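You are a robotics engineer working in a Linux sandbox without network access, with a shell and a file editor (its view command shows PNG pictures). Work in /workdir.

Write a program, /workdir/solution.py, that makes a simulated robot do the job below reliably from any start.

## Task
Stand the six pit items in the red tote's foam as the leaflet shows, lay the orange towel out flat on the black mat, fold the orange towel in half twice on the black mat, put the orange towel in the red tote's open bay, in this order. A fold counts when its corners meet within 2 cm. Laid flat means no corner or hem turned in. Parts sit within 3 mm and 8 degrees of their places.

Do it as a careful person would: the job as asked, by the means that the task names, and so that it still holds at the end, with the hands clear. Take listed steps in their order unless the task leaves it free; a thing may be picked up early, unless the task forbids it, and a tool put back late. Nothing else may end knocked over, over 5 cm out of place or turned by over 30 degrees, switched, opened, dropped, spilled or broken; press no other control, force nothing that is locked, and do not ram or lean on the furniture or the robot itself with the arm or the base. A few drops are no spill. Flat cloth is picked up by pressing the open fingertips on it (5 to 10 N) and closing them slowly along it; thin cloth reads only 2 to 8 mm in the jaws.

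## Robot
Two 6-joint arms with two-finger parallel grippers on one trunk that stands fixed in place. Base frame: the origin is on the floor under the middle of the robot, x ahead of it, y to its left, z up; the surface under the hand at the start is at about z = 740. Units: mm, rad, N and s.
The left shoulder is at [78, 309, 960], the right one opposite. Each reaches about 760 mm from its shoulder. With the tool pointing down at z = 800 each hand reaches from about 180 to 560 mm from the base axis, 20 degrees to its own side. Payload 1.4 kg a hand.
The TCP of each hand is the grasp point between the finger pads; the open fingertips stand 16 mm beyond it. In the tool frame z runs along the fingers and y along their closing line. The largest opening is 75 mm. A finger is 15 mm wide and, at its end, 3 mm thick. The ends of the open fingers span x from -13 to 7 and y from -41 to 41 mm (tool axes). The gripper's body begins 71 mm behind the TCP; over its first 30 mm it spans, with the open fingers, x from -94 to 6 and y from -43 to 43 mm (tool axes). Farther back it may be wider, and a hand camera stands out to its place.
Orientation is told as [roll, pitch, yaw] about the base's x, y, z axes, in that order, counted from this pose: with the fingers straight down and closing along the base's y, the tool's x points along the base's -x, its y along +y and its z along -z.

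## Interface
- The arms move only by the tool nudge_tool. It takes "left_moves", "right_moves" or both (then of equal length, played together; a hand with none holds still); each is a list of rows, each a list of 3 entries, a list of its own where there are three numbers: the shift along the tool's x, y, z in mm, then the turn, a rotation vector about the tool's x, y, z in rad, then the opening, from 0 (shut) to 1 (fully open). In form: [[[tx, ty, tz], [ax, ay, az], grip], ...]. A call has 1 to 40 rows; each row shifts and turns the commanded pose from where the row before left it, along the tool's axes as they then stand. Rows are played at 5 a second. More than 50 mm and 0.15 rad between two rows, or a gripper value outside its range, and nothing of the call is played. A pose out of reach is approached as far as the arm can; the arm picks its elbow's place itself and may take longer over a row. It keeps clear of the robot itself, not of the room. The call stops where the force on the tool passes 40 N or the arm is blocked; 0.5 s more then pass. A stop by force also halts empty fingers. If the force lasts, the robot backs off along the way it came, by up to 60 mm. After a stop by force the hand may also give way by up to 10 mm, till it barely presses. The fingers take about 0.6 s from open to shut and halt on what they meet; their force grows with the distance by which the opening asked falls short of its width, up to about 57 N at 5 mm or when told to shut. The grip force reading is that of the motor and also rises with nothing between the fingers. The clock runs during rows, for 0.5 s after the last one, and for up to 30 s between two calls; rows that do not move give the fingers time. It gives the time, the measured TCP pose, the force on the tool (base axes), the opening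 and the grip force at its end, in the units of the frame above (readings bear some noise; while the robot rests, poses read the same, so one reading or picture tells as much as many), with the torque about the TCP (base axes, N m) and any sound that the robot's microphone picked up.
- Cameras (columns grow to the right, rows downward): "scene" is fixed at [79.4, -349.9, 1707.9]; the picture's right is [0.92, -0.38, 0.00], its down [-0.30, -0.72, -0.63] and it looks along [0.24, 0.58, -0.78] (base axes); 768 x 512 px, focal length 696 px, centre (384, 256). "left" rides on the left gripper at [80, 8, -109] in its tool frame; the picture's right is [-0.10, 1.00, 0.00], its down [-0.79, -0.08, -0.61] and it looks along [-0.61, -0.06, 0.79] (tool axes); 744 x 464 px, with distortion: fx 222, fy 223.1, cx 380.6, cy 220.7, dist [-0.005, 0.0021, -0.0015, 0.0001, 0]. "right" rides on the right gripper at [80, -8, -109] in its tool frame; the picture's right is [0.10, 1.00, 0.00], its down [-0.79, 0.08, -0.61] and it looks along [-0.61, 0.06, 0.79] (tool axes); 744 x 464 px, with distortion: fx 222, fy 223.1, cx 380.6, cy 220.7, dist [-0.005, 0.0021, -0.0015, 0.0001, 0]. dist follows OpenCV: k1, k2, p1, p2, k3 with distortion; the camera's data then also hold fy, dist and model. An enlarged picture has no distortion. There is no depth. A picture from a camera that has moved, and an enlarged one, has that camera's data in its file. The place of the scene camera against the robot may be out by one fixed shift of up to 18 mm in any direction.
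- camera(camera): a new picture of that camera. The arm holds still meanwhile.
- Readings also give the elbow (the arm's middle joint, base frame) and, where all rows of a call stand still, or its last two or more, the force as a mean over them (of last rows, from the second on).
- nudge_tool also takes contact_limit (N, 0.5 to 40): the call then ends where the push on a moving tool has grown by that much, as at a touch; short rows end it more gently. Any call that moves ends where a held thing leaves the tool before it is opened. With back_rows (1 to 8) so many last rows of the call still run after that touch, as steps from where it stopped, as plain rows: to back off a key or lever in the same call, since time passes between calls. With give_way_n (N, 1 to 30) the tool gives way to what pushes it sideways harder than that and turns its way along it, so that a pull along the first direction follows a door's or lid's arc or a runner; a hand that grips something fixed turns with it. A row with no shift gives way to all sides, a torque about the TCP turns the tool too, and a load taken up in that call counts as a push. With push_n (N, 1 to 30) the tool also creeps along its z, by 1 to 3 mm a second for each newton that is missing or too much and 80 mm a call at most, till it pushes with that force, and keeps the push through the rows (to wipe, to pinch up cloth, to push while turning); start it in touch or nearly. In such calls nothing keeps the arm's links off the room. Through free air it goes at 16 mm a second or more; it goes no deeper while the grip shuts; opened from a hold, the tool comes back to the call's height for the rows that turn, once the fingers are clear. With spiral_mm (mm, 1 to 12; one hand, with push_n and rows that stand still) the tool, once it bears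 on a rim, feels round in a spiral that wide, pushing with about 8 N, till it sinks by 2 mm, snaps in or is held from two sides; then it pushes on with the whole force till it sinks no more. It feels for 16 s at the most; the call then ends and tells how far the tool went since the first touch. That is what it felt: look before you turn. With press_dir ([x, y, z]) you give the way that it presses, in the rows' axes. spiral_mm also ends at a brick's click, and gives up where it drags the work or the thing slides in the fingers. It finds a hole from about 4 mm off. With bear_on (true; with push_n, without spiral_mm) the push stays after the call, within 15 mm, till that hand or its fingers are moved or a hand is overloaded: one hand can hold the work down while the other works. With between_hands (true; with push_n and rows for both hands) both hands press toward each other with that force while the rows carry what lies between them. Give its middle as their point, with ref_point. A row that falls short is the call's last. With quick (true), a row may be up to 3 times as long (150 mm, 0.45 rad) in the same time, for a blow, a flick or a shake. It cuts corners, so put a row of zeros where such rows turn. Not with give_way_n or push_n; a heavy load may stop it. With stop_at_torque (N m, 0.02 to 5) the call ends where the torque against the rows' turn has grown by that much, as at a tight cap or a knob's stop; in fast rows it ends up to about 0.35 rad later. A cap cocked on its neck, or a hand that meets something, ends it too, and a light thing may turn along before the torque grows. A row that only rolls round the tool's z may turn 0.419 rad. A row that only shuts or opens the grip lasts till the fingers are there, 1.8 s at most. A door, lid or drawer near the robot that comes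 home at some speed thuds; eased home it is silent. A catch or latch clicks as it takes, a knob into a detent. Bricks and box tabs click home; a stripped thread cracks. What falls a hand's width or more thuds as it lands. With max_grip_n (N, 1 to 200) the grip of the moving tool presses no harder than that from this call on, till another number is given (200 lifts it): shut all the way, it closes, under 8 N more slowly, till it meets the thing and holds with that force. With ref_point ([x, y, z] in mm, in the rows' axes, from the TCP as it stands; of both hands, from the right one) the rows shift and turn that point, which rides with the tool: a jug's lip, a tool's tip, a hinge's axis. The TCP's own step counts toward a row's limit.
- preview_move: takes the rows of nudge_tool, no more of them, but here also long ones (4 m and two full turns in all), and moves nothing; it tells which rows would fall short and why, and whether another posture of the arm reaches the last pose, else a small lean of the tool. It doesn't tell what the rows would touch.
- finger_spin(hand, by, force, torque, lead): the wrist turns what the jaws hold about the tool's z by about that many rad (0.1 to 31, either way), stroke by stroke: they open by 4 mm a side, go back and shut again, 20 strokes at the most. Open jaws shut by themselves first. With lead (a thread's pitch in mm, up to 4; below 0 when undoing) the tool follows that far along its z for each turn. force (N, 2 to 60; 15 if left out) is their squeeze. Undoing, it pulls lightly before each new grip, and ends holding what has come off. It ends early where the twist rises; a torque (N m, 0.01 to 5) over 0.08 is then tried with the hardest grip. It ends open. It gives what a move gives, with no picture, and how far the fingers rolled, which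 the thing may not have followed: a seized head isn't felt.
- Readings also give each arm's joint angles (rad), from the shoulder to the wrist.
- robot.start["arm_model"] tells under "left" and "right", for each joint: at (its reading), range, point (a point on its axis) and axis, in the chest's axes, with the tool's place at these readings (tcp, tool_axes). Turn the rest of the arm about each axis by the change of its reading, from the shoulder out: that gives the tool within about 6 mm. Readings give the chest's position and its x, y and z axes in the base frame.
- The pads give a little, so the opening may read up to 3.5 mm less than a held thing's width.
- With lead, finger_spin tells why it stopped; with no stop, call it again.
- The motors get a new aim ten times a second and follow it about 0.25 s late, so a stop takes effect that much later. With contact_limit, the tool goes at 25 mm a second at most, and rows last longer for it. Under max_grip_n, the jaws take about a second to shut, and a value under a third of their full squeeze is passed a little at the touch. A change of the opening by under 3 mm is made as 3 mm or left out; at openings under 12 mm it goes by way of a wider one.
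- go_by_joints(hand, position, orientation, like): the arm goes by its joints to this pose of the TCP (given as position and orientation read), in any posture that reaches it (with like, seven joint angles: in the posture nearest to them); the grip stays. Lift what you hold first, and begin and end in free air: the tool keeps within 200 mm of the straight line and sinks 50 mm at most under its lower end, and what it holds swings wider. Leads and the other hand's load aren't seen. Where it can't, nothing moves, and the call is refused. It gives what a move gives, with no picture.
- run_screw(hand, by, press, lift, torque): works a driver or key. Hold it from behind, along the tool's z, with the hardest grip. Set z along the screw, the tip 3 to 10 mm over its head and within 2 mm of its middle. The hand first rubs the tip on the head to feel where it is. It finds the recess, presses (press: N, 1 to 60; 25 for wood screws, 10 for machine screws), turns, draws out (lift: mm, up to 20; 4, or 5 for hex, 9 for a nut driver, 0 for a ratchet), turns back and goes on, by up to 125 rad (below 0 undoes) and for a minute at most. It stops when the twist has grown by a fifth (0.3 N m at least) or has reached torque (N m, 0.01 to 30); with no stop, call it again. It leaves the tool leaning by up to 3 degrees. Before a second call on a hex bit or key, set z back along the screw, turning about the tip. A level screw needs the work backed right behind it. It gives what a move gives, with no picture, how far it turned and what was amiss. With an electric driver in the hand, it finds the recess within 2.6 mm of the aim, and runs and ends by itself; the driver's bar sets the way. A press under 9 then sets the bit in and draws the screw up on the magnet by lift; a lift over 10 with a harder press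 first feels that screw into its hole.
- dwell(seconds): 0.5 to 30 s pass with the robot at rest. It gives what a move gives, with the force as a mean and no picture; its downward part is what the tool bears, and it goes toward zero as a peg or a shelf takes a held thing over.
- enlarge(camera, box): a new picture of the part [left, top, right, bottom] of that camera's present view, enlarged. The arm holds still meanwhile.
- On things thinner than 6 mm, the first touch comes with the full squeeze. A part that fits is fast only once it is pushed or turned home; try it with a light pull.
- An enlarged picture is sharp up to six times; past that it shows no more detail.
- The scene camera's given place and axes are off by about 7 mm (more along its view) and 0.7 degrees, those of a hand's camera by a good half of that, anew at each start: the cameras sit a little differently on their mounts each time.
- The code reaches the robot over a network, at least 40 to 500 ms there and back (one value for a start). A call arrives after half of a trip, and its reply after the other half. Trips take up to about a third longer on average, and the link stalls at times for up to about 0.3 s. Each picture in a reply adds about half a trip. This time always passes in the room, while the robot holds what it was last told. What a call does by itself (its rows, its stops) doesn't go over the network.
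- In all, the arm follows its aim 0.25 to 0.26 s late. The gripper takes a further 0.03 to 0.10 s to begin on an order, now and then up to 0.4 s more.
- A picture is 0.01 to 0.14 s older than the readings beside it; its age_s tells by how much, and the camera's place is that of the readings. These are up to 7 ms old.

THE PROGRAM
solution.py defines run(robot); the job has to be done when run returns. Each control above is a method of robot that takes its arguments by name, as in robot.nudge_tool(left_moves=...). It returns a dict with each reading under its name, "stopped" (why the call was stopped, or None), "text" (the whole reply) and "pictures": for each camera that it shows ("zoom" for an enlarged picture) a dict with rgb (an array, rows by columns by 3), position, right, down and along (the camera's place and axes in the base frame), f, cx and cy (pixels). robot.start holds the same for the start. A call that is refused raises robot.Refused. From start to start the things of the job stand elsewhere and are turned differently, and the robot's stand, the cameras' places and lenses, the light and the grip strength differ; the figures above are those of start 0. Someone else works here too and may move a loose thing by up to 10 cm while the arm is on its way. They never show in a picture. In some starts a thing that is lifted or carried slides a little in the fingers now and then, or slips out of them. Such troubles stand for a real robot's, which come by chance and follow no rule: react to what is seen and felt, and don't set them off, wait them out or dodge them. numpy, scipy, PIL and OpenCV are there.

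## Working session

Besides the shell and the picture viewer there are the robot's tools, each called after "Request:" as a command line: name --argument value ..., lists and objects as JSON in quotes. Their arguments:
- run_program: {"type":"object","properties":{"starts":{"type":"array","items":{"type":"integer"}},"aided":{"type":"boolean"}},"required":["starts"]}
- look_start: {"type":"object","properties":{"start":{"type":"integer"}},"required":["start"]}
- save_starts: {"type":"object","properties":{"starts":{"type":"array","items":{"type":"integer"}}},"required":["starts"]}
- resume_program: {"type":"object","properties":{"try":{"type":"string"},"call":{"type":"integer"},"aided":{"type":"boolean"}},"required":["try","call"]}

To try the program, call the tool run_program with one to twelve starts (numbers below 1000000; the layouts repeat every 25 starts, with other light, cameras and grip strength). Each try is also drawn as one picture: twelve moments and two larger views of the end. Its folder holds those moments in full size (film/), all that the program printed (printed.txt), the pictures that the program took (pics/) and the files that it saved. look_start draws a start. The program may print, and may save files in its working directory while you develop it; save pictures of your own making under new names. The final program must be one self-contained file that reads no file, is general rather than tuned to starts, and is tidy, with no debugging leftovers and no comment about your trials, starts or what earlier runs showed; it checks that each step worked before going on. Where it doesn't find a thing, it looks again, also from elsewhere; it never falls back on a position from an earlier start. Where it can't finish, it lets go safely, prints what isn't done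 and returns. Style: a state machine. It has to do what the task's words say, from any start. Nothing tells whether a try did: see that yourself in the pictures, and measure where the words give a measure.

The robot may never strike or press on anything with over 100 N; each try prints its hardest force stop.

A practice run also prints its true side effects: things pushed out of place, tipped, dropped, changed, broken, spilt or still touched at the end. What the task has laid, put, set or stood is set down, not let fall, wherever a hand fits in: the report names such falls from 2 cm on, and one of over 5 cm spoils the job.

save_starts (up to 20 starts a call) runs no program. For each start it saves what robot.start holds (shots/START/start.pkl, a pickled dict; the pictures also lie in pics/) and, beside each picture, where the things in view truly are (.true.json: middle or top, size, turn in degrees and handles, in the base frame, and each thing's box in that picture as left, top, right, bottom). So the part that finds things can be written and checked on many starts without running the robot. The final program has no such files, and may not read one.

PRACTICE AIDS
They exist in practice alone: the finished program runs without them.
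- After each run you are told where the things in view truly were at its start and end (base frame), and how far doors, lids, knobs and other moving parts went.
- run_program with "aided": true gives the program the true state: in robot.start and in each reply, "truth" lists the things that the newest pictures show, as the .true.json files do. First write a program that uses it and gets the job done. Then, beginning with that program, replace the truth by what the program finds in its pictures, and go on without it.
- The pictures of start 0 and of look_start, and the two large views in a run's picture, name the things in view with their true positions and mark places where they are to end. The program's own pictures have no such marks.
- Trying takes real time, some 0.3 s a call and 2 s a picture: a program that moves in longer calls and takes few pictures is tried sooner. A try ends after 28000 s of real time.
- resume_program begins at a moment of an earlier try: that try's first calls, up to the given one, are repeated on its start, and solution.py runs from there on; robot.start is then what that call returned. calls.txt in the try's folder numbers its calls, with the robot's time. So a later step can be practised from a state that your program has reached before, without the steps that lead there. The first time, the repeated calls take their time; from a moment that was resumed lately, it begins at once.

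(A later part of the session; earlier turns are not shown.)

```bash
cd /workdir/dev; python3 build.py ttrace.py full.py; mkdir -p ../old/src090; cp ../src/*.py ../old/src090/; df -h /workdir | tail -1
```

```text
/dev/vda        252G   21G   61G  25% /
```

Request:
run_program --starts '[175,177,178,179,180,181,188,190,193,195,196,197]' --aided true

```text
start 175: the program ran to its end; ended at 1001 s after 509 calls; force stops 1, the hardest at 40 N; side effects: none; picture: runs/090_start175/film.png
truly, at the start (base frame, mm): yellow oil bottle middle [277.0, 306.0, 781.0], turned 70.0 degrees; blue cleaner bottle middle [281.0, 365.0, 778.0], turned -3.0 degrees; clear wheel tube middle [353.0, 208.0, 766.0], turned -60.0 degrees; green battery tin middle [374.0, 275.0, 759.0], turned 177.0 degrees; purple step gauge middle [484.0, 342.0, 756.0], turned -124.0 degrees; pink grease pot middle [277.0, 222.0, 759.0], turned 105.0 degrees; orange towel middle [374.0, 512.0, 767.0], its own corners [[292.0, 547.0, 745.0], [391.0, 441.0, 745.0], [310.0, 493.0, 765.0], [466.0, 610.0, 750.0]], 22% lying open; black mat top [385.0, 410.0, 742.0], turned -90.0 degrees; red tote's open bay top [421.0, 20.0, 744.0], turned -90.0 degrees; shipping label middle [458.0, -255.0, 815.0], turned -90.0 degrees; white shell box middle [345.0, -380.0, 774.0], turned 0.0 degrees; label feeder middle [496.0, -255.0, 777.0], turned -90.0 degrees; yellow wheel box middle [298.0, -295.0, 755.0], turned -4.0 degrees; black motor box middle [290.0, -220.0, 758.0], turned 7.0 degrees; brown carton left wall middle [380.0, -525.0, 748.0], turned to 2.0 degrees (shut 90.0, open 0.0); brown carton left top flap middle [465.0, -525.0, 748.0], turned to 0.0 degrees (shut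 90.0, open 0.0)
truly, at the end (base frame, mm): yellow oil bottle middle [259.0, 111.0, 793.0], turned 53.0 degrees; blue cleaner bottle middle [256.0, 60.0, 790.0], turned -65.0 degrees; green battery tin middle [251.0, -59.0, 771.0], turned 88.0 degrees; purple step gauge middle [298.0, 52.0, 768.0], turned -92.0 degrees; pink grease pot middle [294.0, -42.0, 771.0], turned 56.0 degrees; orange towel middle [410.0, 24.0, 755.0], its own corners [[347.0, 115.0, 747.0], [358.0, 117.0, 766.0], [361.0, 130.0, 754.0], [356.0, 130.0, 748.0]], 27% lying open; black mat top [385.0, 410.0, 742.0], turned -90.0 degrees; red tote's open bay top [420.0, 12.0, 744.0], turned -92.0 degrees; pit kit leaflet middle [678.0, 169.0, 873.0], turned -95.0 degrees; red tote middle [374.0, 14.0, 754.0], turned -92.0 degrees; white shell box middle [345.0, -380.0, 774.0], turned 0.0 degrees; yellow wheel box middle [298.0, -295.0, 755.0], turned -4.0 degrees; black motor box middle [290.0, -220.0, 758.0], turned 7.0 degrees; brown carton left bottom flap middle [295.0, -525.0, 748.0], turned to 0.0 degrees (shut 90.0, open 0.0); brown carton front bottom flap middle [291.0, -560.0, 742.0], turned to 0.0 degrees (shut 90.0, open 0.0); shipping label middle [458.0, -255.0, 815.0], turned -90.0 degrees
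truly, parts that move: brown carton left wall turns from 90 (shut) to 0 (open) degrees: 2 at the start, 2 to 2 on the way, 2 at the end; brown carton left top flap turns from 90 (shut) to 0 (open) degrees: 0 at the start, 0 to 0 on the way, 0 at the end; brown carton left bottom flap turns from 90 (shut) to 0 (open) degrees: 0 at the start, 0 to 0 on the way, 0 at the end; brown carton front bottom flap turns from 90 (shut) to 0 (open) degrees: 0 at the start, 0 to 0 on the way, 0 at the end; second window handle turns from 0 (shut) to 90 (open) degrees: 0 at the start, 0 to 0 on the way, 0 at the end; brown carton front top flap turns from 90 (shut) to 0 (open) degrees: 0 at the start, 0 to 0 on the way, 0 at the end
Setback: the fingers got only the upper layer.
The pit kit is packed.
real 1910 s

start 177: the program ran to its end; ended at 879 s after 427 calls; force stops 0; side effects: none; picture: runs/090_start177/film.png
truly, at the start (base frame, mm): yellow oil bottle middle [331.0, 49.0, 781.0], turned -98.0 degrees; blue cleaner bottle middle [533.0, 77.0, 778.0], turned 140.0 degrees; clear wheel tube middle [435.0, 94.0, 766.0], turned -50.0 degrees; green battery tin middle [536.0, 157.0, 759.0], turned -40.0 degrees; purple step gauge middle [372.0, 60.0, 756.0], turned -88.0 degrees; pink grease pot middle [284.0, -58.0, 759.0], turned 54.0 degrees; orange towel middle [460.0, 268.0, 768.0], its own corners [[373.0, 310.0, 745.0], [477.0, 198.0, 745.0], [396.0, 250.0, 769.0], [551.0, 367.0, 746.0]], 22% lying open; black mat top [435.0, 160.0, 742.0], turned -90.0 degrees; red tote's open bay top [471.0, -230.0, 744.0], turned -90.0 degrees; red tote middle [425.0, -230.0, 754.0], turned -90.0 degrees
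truly, at the end (base frame, mm): yellow oil bottle middle [304.0, -138.0, 793.0], turned -128.0 degrees; blue cleaner bottle middle [303.0, -188.0, 790.0], turned 109.0 degrees; clear wheel tube middle [303.0, -242.0, 778.0], turned -66.0 degrees; green battery tin middle [302.0, -308.0, 771.0], turned 89.0 degrees; purple step gauge middle [345.0, -195.0, 768.0], turned -90.0 degrees; pink grease pot middle [344.0, -291.0, 771.0], turned 8.0 degrees; orange towel middle [468.0, -258.0, 757.0], its own corners [[401.0, -167.0, 761.0], [405.0, -161.0, 751.0], [400.0, -168.0, 747.0], [402.0, -170.0, 770.0]], 26% lying open; black mat top [435.0, 160.0, 742.0], turned -90.0 degrees; red tote's open bay top [469.0, -231.0, 744.0], turned -91.0 degrees; red tote middle [423.0, -231.0, 754.0], turned -91.0 degrees; shipping label middle [508.0, -505.0, 815.0], turned -90.0 degrees; label feeder middle [546.0, -505.0, 777.0], turned -90.0 degrees; pit kit leaflet middle [797.0, -78.0, 873.0], turned -89.0 degrees; white shell box middle [395.0, -630.0, 774.0], turned 0.0 degrees
The pit kit is packed.
real 1637 s

start 178: the program ran to its end; ended at 945 s after 518 calls; force stops 0; side effects: none; picture: runs/090_start178/film.png
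truly, at the start (base frame, mm): yellow oil bottle middle [509.0, 101.0, 781.0], turned -39.0 degrees; blue cleaner bottle middle [441.0, 123.0, 778.0], turned 15.0 degrees; clear wheel tube middle [567.0, 47.0, 766.0], turned -61.0 degrees; green battery tin middle [307.0, 168.0, 759.0], turned 118.0 degrees; purple step gauge middle [334.0, -5.0, 756.0], turned 116.0 degrees; pink grease pot middle [354.0, 104.0, 759.0], turned -4.0 degrees; orange towel middle [467.0, 226.0, 769.0], its own corners [[385.0, 270.0, 745.0], [477.0, 152.0, 745.0], [413.0, 222.0, 804.0], [565.0, 315.0, 745.0]], 21% lying open; black mat top [435.0, 160.0, 742.0], turned -90.0 degrees; red tote's open bay top [471.0, -230.0, 744.0], turned -90.0 degrees; red tote middle [425.0, -230.0, 754.0], turned -90.0 degrees
truly, at the end (base frame, mm): yellow oil bottle middle [304.0, -139.0, 793.0], turned -37.0 degrees; blue cleaner bottle middle [305.0, -188.0, 790.0], turned 180.0 degrees; clear wheel tube middle [304.0, -243.0, 778.0], turned -83.0 degrees; green battery tin middle [304.0, -308.0, 771.0], turned -90.0 degrees; purple step gauge middle [346.0, -195.0, 768.0], turned -90.0 degrees; pink grease pot middle [347.0, -291.0, 771.0], turned -4.0 degrees; orange towel middle [465.0, -251.0, 756.0], its own corners [[396.0, -157.0, 761.0], [405.0, -152.0, 751.0], [399.0, -158.0, 747.0], [395.0, -163.0, 769.0]], 26% lying open; black mat top [435.0, 160.0, 742.0], turned -90.0 degrees; red tote's open bay top [471.0, -231.0, 744.0], turned -90.0 degrees; red tote middle [424.0, -230.0, 754.0], turned -90.0 degrees; shipping label middle [508.0, -505.0, 815.0], turned -90.0 degrees; label feeder middle [546.0, -505.0, 777.0], turned -90.0 degrees; pit kit leaflet middle [739.0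, -163.0, 873.0], turned -87.0 degrees; white shell box middle [395.0, -630.0, 774.0], turned 0.0 degrees
Setback: the pink grease pot sits badly in the fingers.
The pit kit is packed.
real 1744 s

start 179: the program ran to its end; ended at 1045 s after 599 calls; force stops 1, the hardest at 40 N; side effects: none; picture: runs/090_start179/film.png
truly, at the start (base frame, mm): yellow oil bottle middle [398.0, 262.0, 781.0], turned 93.0 degrees; blue cleaner bottle middle [275.0, 307.0, 778.0], turned -126.0 degrees; clear wheel tube middle [500.0, 234.0, 766.0], turned -123.0 degrees; green battery tin middle [432.0, 339.0, 759.0], turned 46.0 degrees; purple step gauge middle [295.0, 365.0, 756.0], turned 3.0 degrees; pink grease pot middle [347.0, 231.0, 759.0], turned -23.0 degrees; orange towel middle [374.0, 511.0, 767.0], its own corners [[292.0, 547.0, 745.0], [392.0, 441.0, 745.0], [311.0, 493.0, 765.0], [467.0, 610.0, 750.0]], 22% lying open; black mat top [385.0, 410.0, 742.0], turned -90.0 degrees; red tote's open bay top [422.0, 20.0, 744.0], turned -90.0 degrees; red tote middle [375.0, 20.0, 754.0], turned -90.0 degrees; black motor box middle [290.0, -220.0, 758.0], turned 7.0 degrees; shipping label middle [458.0, -255.0, 815.0], turned -90.0 degrees; yellow wheel box middle [298.0, -295.0, 755.0], turned -4.0 degrees; label feeder middle [496.0, -255.0, 777.0], turned -90.0 degrees; pit kit leaflet middle [677.0, 166.0, 873.0], turned -87.0 degrees
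truly, at the end (base frame, mm): yellow oil bottle middle [257.0, 111.0, 793.0], turned 80.0 degrees; blue cleaner bottle middle [258.0, 61.0, 790.0], turned -171.0 degrees; clear wheel tube middle [259.0, 6.0, 778.0], turned -168.0 degrees; green battery tin middle [259.0, -59.0, 771.0], turned -90.0 degrees; purple step gauge middle [300.0, 54.0, 768.0], turned -90.0 degrees; pink grease pot middle [301.0, -41.0, 771.0], turned -112.0 degrees; orange towel middle [430.0, 23.0, 756.0], its own corners [[399.0, 129.0, 751.0], [391.0, 129.0, 756.0], [371.0, 127.0, 761.0], [374.0, 120.0, 747.0]], 28% lying open; black mat top [385.0, 410.0, 742.0], turned -90.0 degrees; red tote's open bay top [425.0, 20.0, 744.0], turned -90.0 degrees; red tote middle [378.0, 20.0, 754.0], turned -90.0 degrees; white shell box middle [345.0, -380.0, 774.0], turned 0.0 degrees; pit kit leaflet middle [677.0, 166.0, 873.0], turned -87.0 degrees; yellow wheel box middle [298.0, -295.0, 755.0], turned -4.0 degrees; brown carton left bottom flap middle [295.0, -525.0, 748.0], turned to 0.0 degrees (shut 90.0, open 0.0); black motor box middle [290.0, -220.0, 758.0], turned 7.0 degrees; shipping label middle [458.0, -255.0, 815.0], turned -90.0 degrees
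truly, parts that move: brown carton left wall turns from 90 (shut) to 0 (open) degrees: 2 at the start, 2 to 2 on the way, 2 at the end; brown carton left bottom flap turns from 90 (shut) to 0 (open) degrees: 0 at the start, 0 to 0 on the way, 0 at the end; brown carton front bottom flap turns from 90 (shut) to 0 (open) degrees: 0 at the start, 0 to 0 on the way, 0 at the end; brown carton left top flap turns from 90 (shut) to 0 (open) degrees: 0 at the start, 0 to 0 on the way, 0 at the end; brown carton front top flap turns from 90 (shut) to 0 (open) degrees: 0 at the start, 0 to 0 on the way, 0 at the end; second window handle turns from 0 (shut) to 90 (open) degrees: 0 at the start, 0 to 0 on the way, 0 at the end
The pit kit is packed.
real 2275 s

start 180: the program ran to its end; ended at 1736 s after 906 calls; force stops 0; side effects: none; picture: runs/090_start180/film.png
truly, at the start (base frame, mm): yellow oil bottle middle [489.0, 16.0, 781.0], turned 135.0 degrees; blue cleaner bottle middle [486.0, 103.0, 778.0], turned 135.0 degrees; clear wheel tube middle [395.0, -11.0, 766.0], turned -113.0 degrees; green battery tin middle [326.0, -44.0, 759.0], turned -143.0 degrees; purple step gauge middle [586.0, 17.0, 756.0], turned -87.0 degrees; pink grease pot middle [435.0, 102.0, 759.0], turned -92.0 degrees; orange towel middle [397.0, 260.0, 768.0], its own corners [[314.0, 300.0, 745.0], [415.0, 189.0, 746.0], [336.0, 245.0, 766.0], [493.0, 356.0, 753.0]], 22% lying open; black mat top [435.0, 160.0, 742.0], turned -90.0 degrees; red tote's open bay top [471.0, -230.0, 744.0], turned -90.0 degrees; red tote middle [425.0, -230.0, 754.0], turned -90.0 degrees
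truly, at the end (base frame, mm): yellow oil bottle middle [306.0, -136.0, 793.0], turned 150.0 degrees; blue cleaner bottle middle [306.0, -187.0, 790.0], turned 105.0 degrees; clear wheel tube middle [305.0, -241.0, 778.0], turned -143.0 degrees; green battery tin middle [305.0, -306.0, 771.0], turned 90.0 degrees; purple step gauge middle [348.0, -194.0, 768.0], turned -91.0 degrees; pink grease pot middle [347.0, -288.0, 771.0], turned -107.0 degrees; orange towel middle [431.0, 251.0, 753.0], its own corners [[365.0, 347.0, 764.0], [363.0, 343.0, 747.0], [358.0, 333.0, 745.0], [371.0, 345.0, 769.0]], 27% lying open; black mat top [435.0, 160.0, 742.0], turned -90.0 degrees; red tote's open bay top [472.0, -230.0, 744.0], turned -90.0 degrees; black motor box middle [340.0, -470.0, 758.0], turned 7.0 degrees; yellow wheel box middle [348.0, -545.0, 755.0], turned -4.0 degrees; red tote middle [425.0, -229.0, 754.0], turned -90.0 degrees; shipping label middle [508.0, -505.0, 815.0], turned -90.0 degrees; white shell box middle [395.0, -630.0, 774.0], turned 0.0 degrees; label feeder middle [546.0, -505.0, 777.0], turned -90.0 degrees
truly, parts that move: second window handle turns from 0 (shut) to 90 (open) degrees: 0 at the start, 0 to 0 on the way, 0 at the end
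Setback: the right arm fell short (stopped in row 12 (right hand): the held thing left the tool; the commanded pose is now the measured one).
Setback: the corners of the fold do not meet.
Not done: put the towel in the bay.
real 3306 s

start 181: the program ran to its end; ended at 1835 s after 956 calls; force stops 1, the hardest at 40 N; side effects: none; picture: runs/090_start181/film.png
truly, at the start (base frame, mm): yellow oil bottle middle [468.0, -137.0, 781.0], turned 44.0 degrees; blue cleaner bottle middle [479.0, -77.0, 778.0], turned -105.0 degrees; clear wheel tube middle [402.0, -82.0, 766.0], turned -17.0 degrees; green battery tin middle [443.0, -27.0, 759.0], turned -45.0 degrees; purple step gauge middle [341.0, -36.0, 756.0], turned 45.0 degrees; pink grease pot middle [556.0, -104.0, 759.0], turned -19.0 degrees; orange towel middle [626.0, 98.0, 767.0], its own corners [[593.0, 181.0, 745.0], [589.0, 35.0, 745.0], [568.0, 129.0, 765.0], [761.0, 102.0, 750.0]], 22% lying open; black mat top [562.0, 18.0, 742.0], turned -135.0 degrees; red tote's open bay top [312.0, -284.0, 744.0], turned -135.0 degrees; red tote middle [279.0, -251.0, 754.0], turned -135.0 degrees; pit kit leaflet middle [575.0, -389.0, 873.0], turned -131.0 degrees; shipping label middle [144.0, -504.0, 815.0], turned -135.0 degrees; label feeder middle [171.0, -531.0, 777.0], turned -135.0 degrees
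truly, at the end (base frame, mm): yellow oil bottle middle [287.0, -115.0, 793.0], turned -31.0 degrees; blue cleaner bottle middle [251.0, -151.0, 790.0], turned -106.0 degrees; clear wheel tube middle [214.0, -189.0, 778.0], turned -93.0 degrees; green battery tin middle [167.0, -236.0, 771.0], turned 45.0 degrees; purple step gauge middle [276.0, -185.0, 768.0], turned -135.0 degrees; pink grease pot middle [210.0, -253.0, 771.0], turned 57.0 degrees; orange towel middle [320.0, -302.0, 756.0], its own corners [[336.0, -196.0, 770.0], [342.0, -187.0, 747.0], [360.0, -182.0, 747.0], [330.0, -196.0, 765.0]], 28% lying open; black mat top [562.0, 18.0, 742.0], turned -135.0 degrees; red tote's open bay top [340.0, -298.0, 744.0], turned -135.0 degrees; red tote middle [307.0, -265.0, 754.0], turned -135.0 degrees; shipping label middle [144.0, -504.0, 815.0], turned -135.0 degrees; label feeder middle [171.0, -531.0, 777.0], turned -135.0 degrees; white shell box middle [-25.0, -513.0, 774.0], turned -45.0 degrees; pit kit leaflet middle [575.0, -389.0, 873.0], turned -131.0 degrees
truly, parts that move: second window sash turns from 0 (shut) to 80 (open) degrees: 0 at the start, 0 to 0 on the way, 0 at the end; second window handle turns from 0 (shut) to 90 (open) degrees: 0 at the start, 0 to 0 on the way, 0 at the end
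Setback: the corners of the fold do not meet.
The pit kit is packed.
real 3215 s

start 188: the program ran to its end; ended at 1752 s after 911 calls; force stops 0; side effects: none; picture: runs/090_start188/film.png
truly, at the start (base frame, mm): yellow oil bottle middle [401.0, -118.0, 781.0], turned -67.0 degrees; blue cleaner bottle middle [475.0, -156.0, 778.0], turned -69.0 degrees; clear wheel tube middle [430.0, -251.0, 766.0], turned -56.0 degrees; green battery tin middle [634.0, -163.0, 759.0], turned -132.0 degrees; purple step gauge middle [498.0, -80.0, 756.0], turned 131.0 degrees; pink grease pot middle [486.0, -276.0, 759.0], turned 135.0 degrees; orange towel middle [626.0, -44.0, 767.0], its own corners [[593.0, 39.0, 745.0], [589.0, -106.0, 745.0], [568.0, -13.0, 765.0], [761.0, -40.0, 750.0]], 22% lying open; black mat top [562.0, -124.0, 742.0], turned -135.0 degrees; red tote's open bay top [312.0, -425.0, 744.0], turned -135.0 degrees; red tote middle [279.0, -392.0, 754.0], turned -135.0 degrees
truly, at the end (base frame, mm): yellow oil bottle middle [287.0, -260.0, 793.0], turned -83.0 degrees; blue cleaner bottle middle [250.0, -294.0, 790.0], turned -85.0 degrees; clear wheel tube middle [211.0, -331.0, 778.0], turned -28.0 degrees; green battery tin middle [163.0, -377.0, 771.0], turned -137.0 degrees; purple step gauge middle [274.0, -330.0, 768.0], turned -136.0 degrees; pink grease pot middle [205.0, -395.0, 771.0], turned 121.0 degrees; orange towel middle [314.0, -442.0, 756.0], its own corners [[338.0, -339.0, 772.0], [329.0, -325.0, 747.0], [339.0, -330.0, 753.0], [341.0, -334.0, 769.0]], 28% lying open; black mat top [562.0, -124.0, 742.0], turned -135.0 degrees; red tote's open bay top [334.0, -444.0, 744.0], turned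 -136.0 degrees; red tote middle [302.0, -410.0, 754.0], turned -136.0 degrees; pit kit leaflet middle [585.0, -607.0, 873.0], turned -132.0 degrees; label feeder middle [171.0, -672.0, 777.0], turned -135.0 degrees; shipping label middle [144.0, -646.0, 815.0], turned -135.0 degrees
truly, parts that move: second window handle turns from 0 (shut) to 90 (open) degrees: 0 at the start, 0 to 0 on the way, 0 at the end; brown carton left top flap turns from 90 (shut) to 0 (open) degrees: 0 at the start, 0 to 0 on the way, 0 at the end
Setback: the corners of the fold do not meet.
Setback: the fingers got only the upper layer.
Setback: the fingers got only the upper layer.
The pit kit is packed.
real 3117 s

start 190: the program ran to its end; ended at 1725 s after 831 calls; force stops 0; side effects: none; picture: runs/090_start190/film.png
truly, at the start (base frame, mm): yellow oil bottle middle [396.0, 13.0, 781.0], turned -159.0 degrees; blue cleaner bottle middle [287.0, 155.0, 778.0], turned 130.0 degrees; clear wheel tube middle [504.0, 9.0, 766.0], turned -54.0 degrees; green battery tin middle [305.0, -3.0, 759.0], turned 90.0 degrees; purple step gauge middle [400.0, 111.0, 756.0], turned -40.0 degrees; pink grease pot middle [321.0, 73.0, 759.0], turned -103.0 degrees; orange towel middle [351.0, 302.0, 768.0], its own corners [[266.0, 341.0, 745.0], [369.0, 232.0, 745.0], [288.0, 283.0, 767.0], [444.0, 395.0, 745.0]], 22% lying open; black mat top [385.0, 210.0, 742.0], turned -90.0 degrees; red tote's open bay top [421.0, -180.0, 744.0], turned -90.0 degrees; black motor box middle [290.0, -420.0, 758.0], turned 7.0 degrees; shipping label middle [458.0, -455.0, 815.0], turned -90.0 degrees; yellow wheel box middle [298.0, -495.0, 755.0], turned -4.0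 degrees; white shell box middle [345.0, -580.0, 774.0], turned 0.0 degrees; label feeder middle [496.0, -455.0, 777.0], turned -90.0 degrees; red tote middle [375.0, -180.0, 754.0], turned -90.0 degrees; brown carton left bottom flap middle [295.0, -725.0, 748.0], turned to 0.0 degrees (shut 90.0, open 0.0)
truly, at the end (base frame, mm): yellow oil bottle middle [259.0, -91.0, 793.0], turned -163.0 degrees; blue cleaner bottle middle [256.0, -142.0, 790.0], turned 97.0 degrees; clear wheel tube middle [255.0, -196.0, 778.0], turned 34.0 degrees; green battery tin middle [253.0, -262.0, 771.0], turned 88.0 degrees; purple step gauge middle [298.0, -150.0, 768.0], turned -92.0 degrees; pink grease pot middle [296.0, -245.0, 771.0], turned -145.0 degrees; orange towel middle [364.0, 186.0, 751.0], its own corners [[393.0, 420.0, 767.0], [346.0, 84.0, 750.0], [404.0, 9.0, 745.0], [345.0, 167.0, 756.0]], 44% lying open; black mat top [385.0, 210.0, 742.0], turned -90.0 degrees; red tote middle [375.0, -188.0, 754.0], turned -92.0 degrees; pit kit leaflet middle [709.0, -62.0, 873.0], turned -98.0 degrees
truly, parts that move: brown carton left bottom flap turns from 90 (shut) to 0 (open) degrees: 0 at the start, 0 to 0 on the way, 0 at the end; second window sash turns from 0 (shut) to 80 (open) degrees: 0 at the start, 0 to 0 on the way, 0 at the end; second window handle turns from 0 (shut) to 90 (open) degrees: 0 at the start, 0 to 0 on the way, 0 at the end
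Setback: the right hand does not hold the towel.
Setback: the right hand does not hold the towel.
Setback: the right hand does not hold the towel.
Setback: the right hand does not hold the towel.
Setback: the right hand does not hold the towel.
Not done: lay the towel flat; fold the towel; fold the towel again; put the towel in the bay.
real 3324 s

start 193: the program ran to its end; ended at 771 s after 506 calls; force stops 0; side effects: none; picture: runs/090_start193/film.png
truly, at the start (base frame, mm): yellow oil bottle middle [546.0, 124.0, 781.0], turned -89.0 degrees; blue cleaner bottle middle [463.0, 18.0, 778.0], turned -94.0 degrees; clear wheel tube middle [488.0, 121.0, 766.0], turned 49.0 degrees; green battery tin middle [644.0, -18.0, 759.0], turned 145.0 degrees; purple step gauge middle [416.0, 96.0, 756.0], turned -122.0 degrees; pink grease pot middle [536.0, 44.0, 759.0], turned 158.0 degrees; orange towel middle [472.0, 264.0, 767.0], its own corners [[390.0, 308.0, 745.0], [486.0, 192.0, 745.0], [407.0, 249.0, 768.0], [571.0, 355.0, 749.0]], 22% lying open; black mat top [535.0, 160.0, 742.0], turned -90.0 degrees; red tote's open bay top [571.0, -230.0, 744.0], turned -90.0 degrees; black motor box middle [440.0, -470.0, 758.0], turned 7.0 degrees; yellow wheel box middle [448.0, -545.0, 755.0], turned -4.0 degrees; red tote middle [525.0, -230.0, 754.0], turned -90.0 degrees; white shell box middle [495.0, -630.0, 774.0], turned 0.0 degrees; shipping label middle [608.0, -505.0, 815.0], turned -90.0 degrees; label feeder middle [646.0, -505.0, 777.0], turned -90.0 degrees
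truly, at the end (base frame, mm): yellow oil bottle middle [410.0, -138.0, 793.0], turned -122.0 degrees; blue cleaner bottle middle [410.0, -187.0, 790.0], turned -35.0 degrees; clear wheel tube middle [409.0, -241.0, 778.0], turned 33.0 degrees; green battery tin middle [408.0, -306.0, 771.0], turned 90.0 degrees; purple step gauge middle [451.0, -194.0, 768.0], turned -91.0 degrees; pink grease pot middle [450.0, -289.0, 771.0], turned 128.0 degrees; orange towel middle [575.0, -252.0, 756.0], its own corners [[516.0, -150.0, 747.0], [512.0, -163.0, 769.0], [519.0, -154.0, 759.0], [527.0, -148.0, 753.0]], 26% lying open; black mat top [535.0, 160.0, 742.0], turned -90.0 degrees; red tote's open bay top [575.0, -230.0, 744.0], turned -90.0 degrees; red tote middle [529.0, -230.0, 754.0], turned -90.0 degrees; black motor box middle [440.0, -470.0, 758.0], turned 7.0 degrees; shipping label middle [608.0, -505.0, 815.0], turned -90.0 degrees; label feeder middle [646.0, -505.0, 777.0], turned -90.0 degrees; yellow wheel box middle [448.0, -545.0, 755.0], turned -4.0 degrees; white shell box middle [495.0, -630.0, 774.0], turned 0.0 degrees; pit kit leaflet middle [884.0, -161.0, 873.0], turned -92.0 degrees
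truly, parts that move: second window sash turns from 0 (shut) to 80 (open) degrees: 0 at the start, 0 to 0 on the way, 0 at the end
The pit kit is packed.
real 1530 s

start 195: the program ran to its end; ended at 1748 s after 946 calls; force stops 1, the hardest at 40 N; side effects: none; picture: runs/090_start195/film.png
truly, at the start (base frame, mm): yellow oil bottle middle [543.0, -394.0, 781.0], turned -125.0 degrees; blue cleaner bottle middle [449.0, -311.0, 778.0], turned -6.0 degrees; clear wheel tube middle [299.0, -308.0, 766.0], turned 149.0 degrees; green battery tin middle [365.0, -380.0, 759.0], turned -121.0 degrees; purple step gauge middle [352.0, -235.0, 756.0], turned -132.0 degrees; pink grease pot middle [437.0, -438.0, 759.0], turned 127.0 degrees; orange towel middle [524.0, -179.0, 767.0], its own corners [[483.0, -95.0, 745.0], [493.0, -245.0, 745.0], [463.0, -153.0, 766.0], [659.0, -166.0, 754.0]], 22% lying open; black mat top [491.0, -265.0, 742.0], turned -135.0 degrees; red tote's open bay top [242.0, -567.0, 744.0], turned -135.0 degrees; red tote middle [209.0, -534.0, 754.0], turned -135.0 degrees; pit kit leaflet middle [559.0, -622.0, 873.0], turned -144.0 degrees
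truly, at the end (base frame, mm): yellow oil bottle middle [226.0, -388.0, 793.0], turned 145.0 degrees; blue cleaner bottle middle [192.0, -424.0, 790.0], turned 9.0 degrees; clear wheel tube middle [153.0, -461.0, 778.0], turned 59.0 degrees; green battery tin middle [106.0, -509.0, 771.0], turned 45.0 degrees; purple step gauge middle [216.0, -459.0, 768.0], turned -135.0 degrees; pink grease pot middle [149.0, -524.0, 771.0], turned 66.0 degrees; orange towel middle [278.0, -567.0, 756.0], its own corners [[294.0, -459.0, 764.0], [318.0, -452.0, 752.0], [306.0, -452.0, 747.0], [289.0, -462.0, 770.0]], 27% lying open; black mat top [491.0, -265.0, 742.0], turned -135.0 degrees; red tote's open bay top [279.0, -571.0, 744.0], turned -135.0 degrees; shipping label middle [73.0, -787.0, 815.0], turned -135.0 degrees; red tote middle [246.0, -538.0, 754.0], turned -135.0 degrees; label feeder middle [100.0, -814.0, 777.0], turned -135.0 degrees; black motor box middle [-21.0, -643.0, 758.0], turned -38.0 degrees; yellow wheel box middle [-68.0, -702.0, 755.0], turned -49.0 degrees; white shell box middle [-95.0, -796.0, 774.0], turned -45.0 degrees; pit kit leaflet middle [559.0, -622.0, 873.0], turned -144.0 degrees
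truly, parts that move: second window handle turns from 0 (shut) to 90 (open) degrees: 0 at the start, 0 to 0 on the way, 0 at the end; second window sash turns from 0 (shut) to 80 (open) degrees: 0 at the start, 0 to 0 on the way, 0 at the end
Setback: the left arm fell short (stopped in row 3 (right hand): the held thing left the tool; the commanded pose is now the measured one).
Setback: the corners of the fold do not meet.
Setback: the right arm fell short (stopped in row 22 (right hand): the held thing left the tool; the commanded pose is now the measured one).
Setback: the left hand does not get the towel's corner.
Setback: the left hand does not get the towel's corner.
Not done: put the towel in the bay.
real 3324 s

start 196: the program ran to its end; ended at 1723 s after 949 calls; force stops 0; side effects: none; picture: runs/090_start196/film.png
truly, at the start (base frame, mm): yellow oil bottle middle [536.0, 248.0, 781.0], turned -45.0 degrees; blue cleaner bottle middle [415.0, 216.0, 778.0], turned -52.0 degrees; clear wheel tube middle [522.0, 30.0, 766.0], turned -164.0 degrees; green battery tin middle [461.0, 121.0, 759.0], turned 83.0 degrees; purple step gauge middle [389.0, 102.0, 756.0], turned 145.0 degrees; pink grease pot middle [387.0, 31.0, 759.0], turned 63.0 degrees; orange towel middle [445.0, 317.0, 768.0], its own corners [[358.0, 355.0, 745.0], [462.0, 247.0, 745.0], [380.0, 257.0, 818.0], [534.0, 417.0, 745.0]], 22% lying open; black mat top [485.0, 210.0, 742.0], turned -90.0 degrees; red tote's open bay top [521.0, -180.0, 744.0], turned -90.0 degrees; red tote middle [475.0, -180.0, 754.0], turned -90.0 degrees
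truly, at the end (base frame, mm): yellow oil bottle middle [357.0, -92.0, 793.0], turned -75.0 degrees; blue cleaner bottle middle [358.0, -143.0, 790.0], turned -99.0 degrees; clear wheel tube middle [358.0, -197.0, 778.0], turned 165.0 degrees; green battery tin middle [358.0, -262.0, 771.0], turned 90.0 degrees; purple step gauge middle [399.0, -150.0, 768.0], turned -90.0 degrees; pink grease pot middle [400.0, -244.0, 771.0], turned 34.0 degrees; orange towel middle [392.0, 49.0, 768.0], its own corners [[281.0, 22.0, 747.0], [418.0, 74.0, 744.0], [376.0, 88.0, 745.0], [446.0, -29.0, 745.0]], 21% lying open; black mat top [485.0, 210.0, 742.0], turned -90.0 degrees; red tote's open bay top [525.0, -184.0, 744.0], turned -90.0 degrees; red tote middle [478.0, -184.0, 754.0], turned -90.0 degrees
truly, parts that move: second window sash turns from 0 (shut) to 80 (open) degrees: 0 at the start, 0 to 0 on the way, 0 at the end
Setback: the yellow oil bottle is not seated.
Setback: the corners of the fold do not meet.
Setback: the corners of the fold do not meet.
Not done: lay the towel flat; fold the towel; fold the towel again; put the towel in the bay.
real 3364 s

start 197: the program ran to its end; ended at 863 s after 463 calls; force stops 0; side effects: none; picture: runs/090_start197/film.png
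truly, at the start (base frame, mm): yellow oil bottle middle [371.0, 128.0, 781.0], turned 161.0 degrees; blue cleaner bottle middle [332.0, 16.0, 778.0], turned -89.0 degrees; clear wheel tube middle [401.0, -13.0, 766.0], turned 45.0 degrees; green battery tin middle [463.0, 108.0, 759.0], turned 49.0 degrees; purple step gauge middle [531.0, 18.0, 756.0], turned -176.0 degrees; pink grease pot middle [337.0, 73.0, 759.0], turned -98.0 degrees; orange towel middle [484.0, 262.0, 767.0], its own corners [[401.0, 302.0, 745.0], [501.0, 190.0, 745.0], [419.0, 240.0, 765.0], [580.0, 358.0, 750.0]], 22% lying open; black mat top [435.0, 160.0, 742.0], turned -90.0 degrees; red tote's open bay top [471.0, -230.0, 744.0], turned -90.0 degrees; red tote middle [425.0, -230.0, 754.0], turned -90.0 degrees
truly, at the end (base frame, mm): yellow oil bottle middle [303.0, -138.0, 793.0], turned -140.0 degrees; blue cleaner bottle middle [304.0, -188.0, 790.0], turned -103.0 degrees; clear wheel tube middle [303.0, -242.0, 778.0], turned 131.0 degrees; green battery tin middle [304.0, -308.0, 771.0], turned -90.0 degrees; purple step gauge middle [346.0, -195.0, 768.0], turned -90.0 degrees; pink grease pot middle [345.0, -290.0, 771.0], turned -159.0 degrees; orange towel middle [464.0, -253.0, 757.0], its own corners [[406.0, -160.0, 747.0], [403.0, -156.0, 764.0], [397.0, -159.0, 758.0], [410.0, -154.0, 751.0]], 26% lying open; black mat top [435.0, 160.0, 742.0], turned -90.0 degrees; red tote's open bay top [470.0, -231.0, 744.0], turned -90.0 degrees; red tote middle [424.0, -231.0, 754.0], turned -90.0 degrees; shipping label middle [508.0, -505.0, 815.0], turned -90.0 degrees; black motor box middle [340.0, -470.0, 758.0], turned 7.0 degrees; label feeder middle [546.0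, -505.0, 777.0], turned -90.0 degrees; yellow wheel box middle [348.0, -545.0, 755.0], turned -4.0 degrees; white shell box middle [395.0, -630.0, 774.0], turned 0.0 degrees; pit kit leaflet middle [789.0, -115.0, 873.0], turned -94.0 degrees
truly, parts that move: second window sash turns from 0 (shut) to 80 (open) degrees: 0 at the start, 0 to 0 on the way, 0 at the end
The pit kit is packed.
real 1698 s
```

```bash
cd /workdir/dev; ./W 090 | cut -c1-420; for r in ../runs/090*; do echo "== ${r##*start}"; grep -E "GAP|Setback" $r/log.txt | cut -c1-110 | head -14; done
```

```text
175: .23 T .40 T .50 P481 .60 P214 .87 P480 .59 P340 .85 P321L .94 FOLD .48 <fingers got only the upper l> .48 .24 STOW .15 
177: .24 T .46 T .41 P205 .85 P333 .78 P324L .97 FOLD .48 .23 STOW .24 
178: .23 T .30 P287 .58 T .48 P354L .95 P323 .94 P336L .97 FOLD .47 .22 STOW .24 
179: .22 T .42 P361 .45 T .45 P343 .55 T .59 T .54 P412 .60 T .51 P445 .59 P211 .83 P460 .61 P352 .82 P334L .95 FOLD .51 .24 STOW .25 
180: .22 T .49 P348L .60 P347L .60 T .53 P205 .86 P286 .82 P329L .96 FOLD .47 .23 <corners of the fold do not m> T .51 P333L .49 P326L .49 P330L .49 T .50 P335 .50 P321 .52 T .39 P192 .88 P302 .89 P343L .97 FOLD .48 .23 
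181: .24 T .45 T .63 T .61 P402 .67 P343L .97 P312L .93 FOLD .47 .24 <corners of the fold do not m> T .51 P336 .32 T .36 T .45 T .27 T .36 T .37 P367 .32 T .40 T .35 T .42 P319 .53 P334L .96 FOLD .47 .23 STOW .24 
188: .22 T .37 T .57 P463 .54 P211L .73 T .51 P310 .53 T .54 P330 .83 P237L .96 P218 .95 FOLD .47 .23 <corners of the fold do not m> T .27 T .26 T .48 T .40 T .47 P349 .44 P249 .97 FOLD .49 <fingers got only the upper l> .48 <fingers got only the upper l> .48 .25 STOW .24 
190: .22 T .43 T .47 P372 .43 P334 .35 T .60 P466 .65 P336L .97 FOLD <right hand does not hold the> T .35 P394 .57 P324 .79 P322L .96 FOLD <right hand does not hold the> T .57 P395 .54 T .49 P324L .94 <right hand does not hold the> T .57 P450 .57 P321L .95 <right hand does not hold the> T .65 P442 .61 P332L .94 FOLD <right hand does not hold the> T .55 T .42 
193: .23 T .43 P337 .55 P338 .97 P327L .96 FOLD .49 .24 STOW .24 
195: .22 T .42 P289 .70 T .47 <left arm fell short (stopped> .23 T .53 P341 .78 P462 .50 P339 .76 P211 .70 P204 .81 P218L .95 FOLD .49 .24 <corners of the fold do not m> T .40 T .41 T .43 P114 .74 T <right arm fell short (stoppe> .18 T <left hand does not get the t> .18 T <left hand does not get the t> .19 T .29 P411 .52 P224L .96 FOLD .47 .23 STOW 
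196: .23 T .40 P218 .20 T .55 P377 .61 T .42 P437 .61 P227 .87 P317 .80 P276 .70 P325L .96 FOLD .48 .24 <corners of the fold do not m> T .56 P367 .45 T .51 P396 .75 P321L .97 FOLD .47 .24 <corners of the fold do not m> T .35 P327L .49 P333L .50 T .45 T .57 P399
197: .24 T .47 T .51 P461 .59 P233 .99 P320 .77 P321L .96 FOLD .47 .23 STOW .23 
== 175
   GAP survey pairs [[-2, 25, 4], [10, 14, 1]] at [ -77. -201.    5.]
Setback: the fingers got only the upper layer.
   GAP survey pairs [[-8, 21, 7], [9, 13, 1]] at [ -83. -214.    6.]
   GAP survey 26 [[8, 15, 1], [11, 14, 9], [18, 19, 20]] at [-88. 162.   3.]
   GAP survey 20 [[9, 15, 1], [14, 15, 7], [11, 2, 19]] at [ -38. -295.    5.]
== 177
   GAP survey pairs [[-7, 13, 6], [7, 8, 3]] at [ -26. -219.    3.]
   GAP survey 10 [[6, 7, 4], [1, 0, 18], [3, -3, 26]] at [-76. 157.   3.]
   GAP survey 9 [[5, 7, 4], [1, 1, 14], [2, -2, 23]] at [ -35. -328.    5.]
== 178
Setback: the pink grease pot sits badly in the fingers.
   GAP survey pairs [[-5, 13, 5], [13, 10, 1]] at [ -56. -210.    3.]
   GAP survey 14 [[6, 7, 3], [-3, -1, 17], [-2, -5, 25]] at [-97. 161.   3.]
   GAP survey 14 [[6, 6, 4], [-3, 1, 14], [-4, -5, 22]] at [ -36. -318.    5.]
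== 179
   GAP survey pairs [[11, 26, 8], [17, 11, 0]] at [ -83. -211.    3.]
   GAP survey 20 [[17, 12, 3], [10, 8, 10], [-2, 11, 17]] at [-83. 168.   3.]
   GAP survey 28 [[25, 9, 4], [17, 9, 9], [-3, 7, 14]] at [ -11. -290.    5.]
== 180
Setback: the right arm fell short (stopped in row 12 (right hand): the held thing left the tool; the commanded
   GAP survey pairs [[-6, 11, 4], [5, 7, 1]] at [ -46. -205.    3.]
   GAP survey 16 [[4, 7, 4], [3, 16, 11], [4, 7, 17]] at [-80. 179.   3.]
Setback: the corners of the fold do not meet.
   GAP survey pairs [[-8, 15, 5], [6, 9, 1]] at [ -59. -207.    3.]
   GAP survey 17 [[5, 10, 2], [7, 14, 19], [13, 12, 24]] at [-77. 173.   3.]
== 181
   GAP survey pairs [[0, 23, 4], [6, -9, 8]] at [ -64. -196.    6.]
   GAP survey 13 [[5, 4, 4], [8, -8, 21], [10, -9, 27]] at [-69. 182.   3.]
Setback: the corners of the fold do not meet.
   GAP survey pairs [[9, 50, 2], [13, 11, 0]] at [ -85. -191.    6.]
   GAP survey 26 [[10, 13, 0], [1, -12, 21], [6, -7, 29]] at [-95. 185.   3.]
   GAP survey 33 [[10, 17, 0], [-2, -14, 18], [3, -10, 23]] at [ -11. -301.    5.]
== 188
   GAP survey pairs [[-5, 19, 9], [6, 0, 10]] at [-152. -166.    3.]
   GAP survey 29 [[6, 3, 7], [23, -18, 28], [12, -5, 36]] at [-159.  216.    3.]
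Setback: the corners of the fold do not meet.
   GAP survey pairs [[-5, 23, 4], [16, 9, 0]] at [-153. -168.    5.]
Setback: the fingers got only the upper layer.
   GAP survey pairs [[-7, -2, 9], [15, 11, 0]] at [-148. -161.   18.]
Setback: the fingers got only the upper layer.
   GAP survey pairs [[-13, 6, 1], [16, 10, 2]] at [-148. -191.    7.]
   GAP survey 19 [[13, 7, 5], [13, 7, 23], [19, 0, 25]] at [-159.  185.    3.]
   GAP survey 17 [[11, 4, 6], [15, 2, 22], [17, -3, 25]] at [ -23. -307.    5.]
== 190
Setback: the right hand does not hold the towel.
Setback: the right hand does not hold the towel.
Setback: the right hand does not hold the towel.
Setback: the right hand does not hold the towel.
Setback: the right hand does not hold the towel.
== 193
   GAP survey pairs [[-5, 13, 4], [14, 6, 10]] at [ -88. -204.    4.]
   GAP survey 20 [[12, 6, 5], [2, -4, 18], [0, -10, 25]] at [-111.  174.    3.]
   GAP survey 21 [[11, 2, 6], [3, -4, 12], [-4, -13, 22]] at [ -19. -310.    5.]
== 195
Setback: the left arm fell short (stopped in row 3 (right hand): the held thing left the tool; the commanded p
   GAP survey pairs [[1, 19, 8], [28, 5, 2]] at [-138. -156.    3.]
   GAP survey 34 [[31, 7, 0], [1, -9, 16], [2, -11, 22]] at [-119.  225.    3.]
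Setback: the corners of the fold do not meet.
Setback: the right arm fell short (stopped in row 22 (right hand): the held thing left the tool; the commanded
Setback: the left hand does not get the towel's corner.
Setback: the left hand does not get the towel's corner.
   GAP survey pairs [[-1, 14, 7], [8, 12, 4]] at [-143. -171.    3.]
   GAP survey 19 [[9, 11, 4], [0, -4, 19], [0, -6, 26]] at [-151.  205.    3.]
== 196
Setback: the yellow oil bottle is not seated.
   GAP survey pairs [[-6, 11, 5], [7, 8, 5]] at [ -57. -210.    3.]
   GAP survey 19 [[6, 7, 4], [6, 19, 13], [6, 13, 25]] at [-90. 170.   3.]
Setback: the corners of the fold do not meet.
   GAP survey pairs [[8, -21, 2], [5, 10, -3]] at [ -93. -163.    6.]
   GAP survey 19 [[6, 11, 1], [2, 18, 14], [10, 17, 20]] at [-73. 201.   4.]
Setback: the corners of the fold do not meet.
== 197
   GAP survey pairs [[-9, 24, 0], [6, 3, 7]] at [ -40. -228.    6.]
   GAP survey 15 [[5, 6, 3], [-9, 0, 10], [0, 3, 19]] at [-67. 158.   3.]
   GAP survey 13 [[4, 6, 4], [-9, 1, 11], [-3, 4, 17]] at [ -29. -320.    5.]
```

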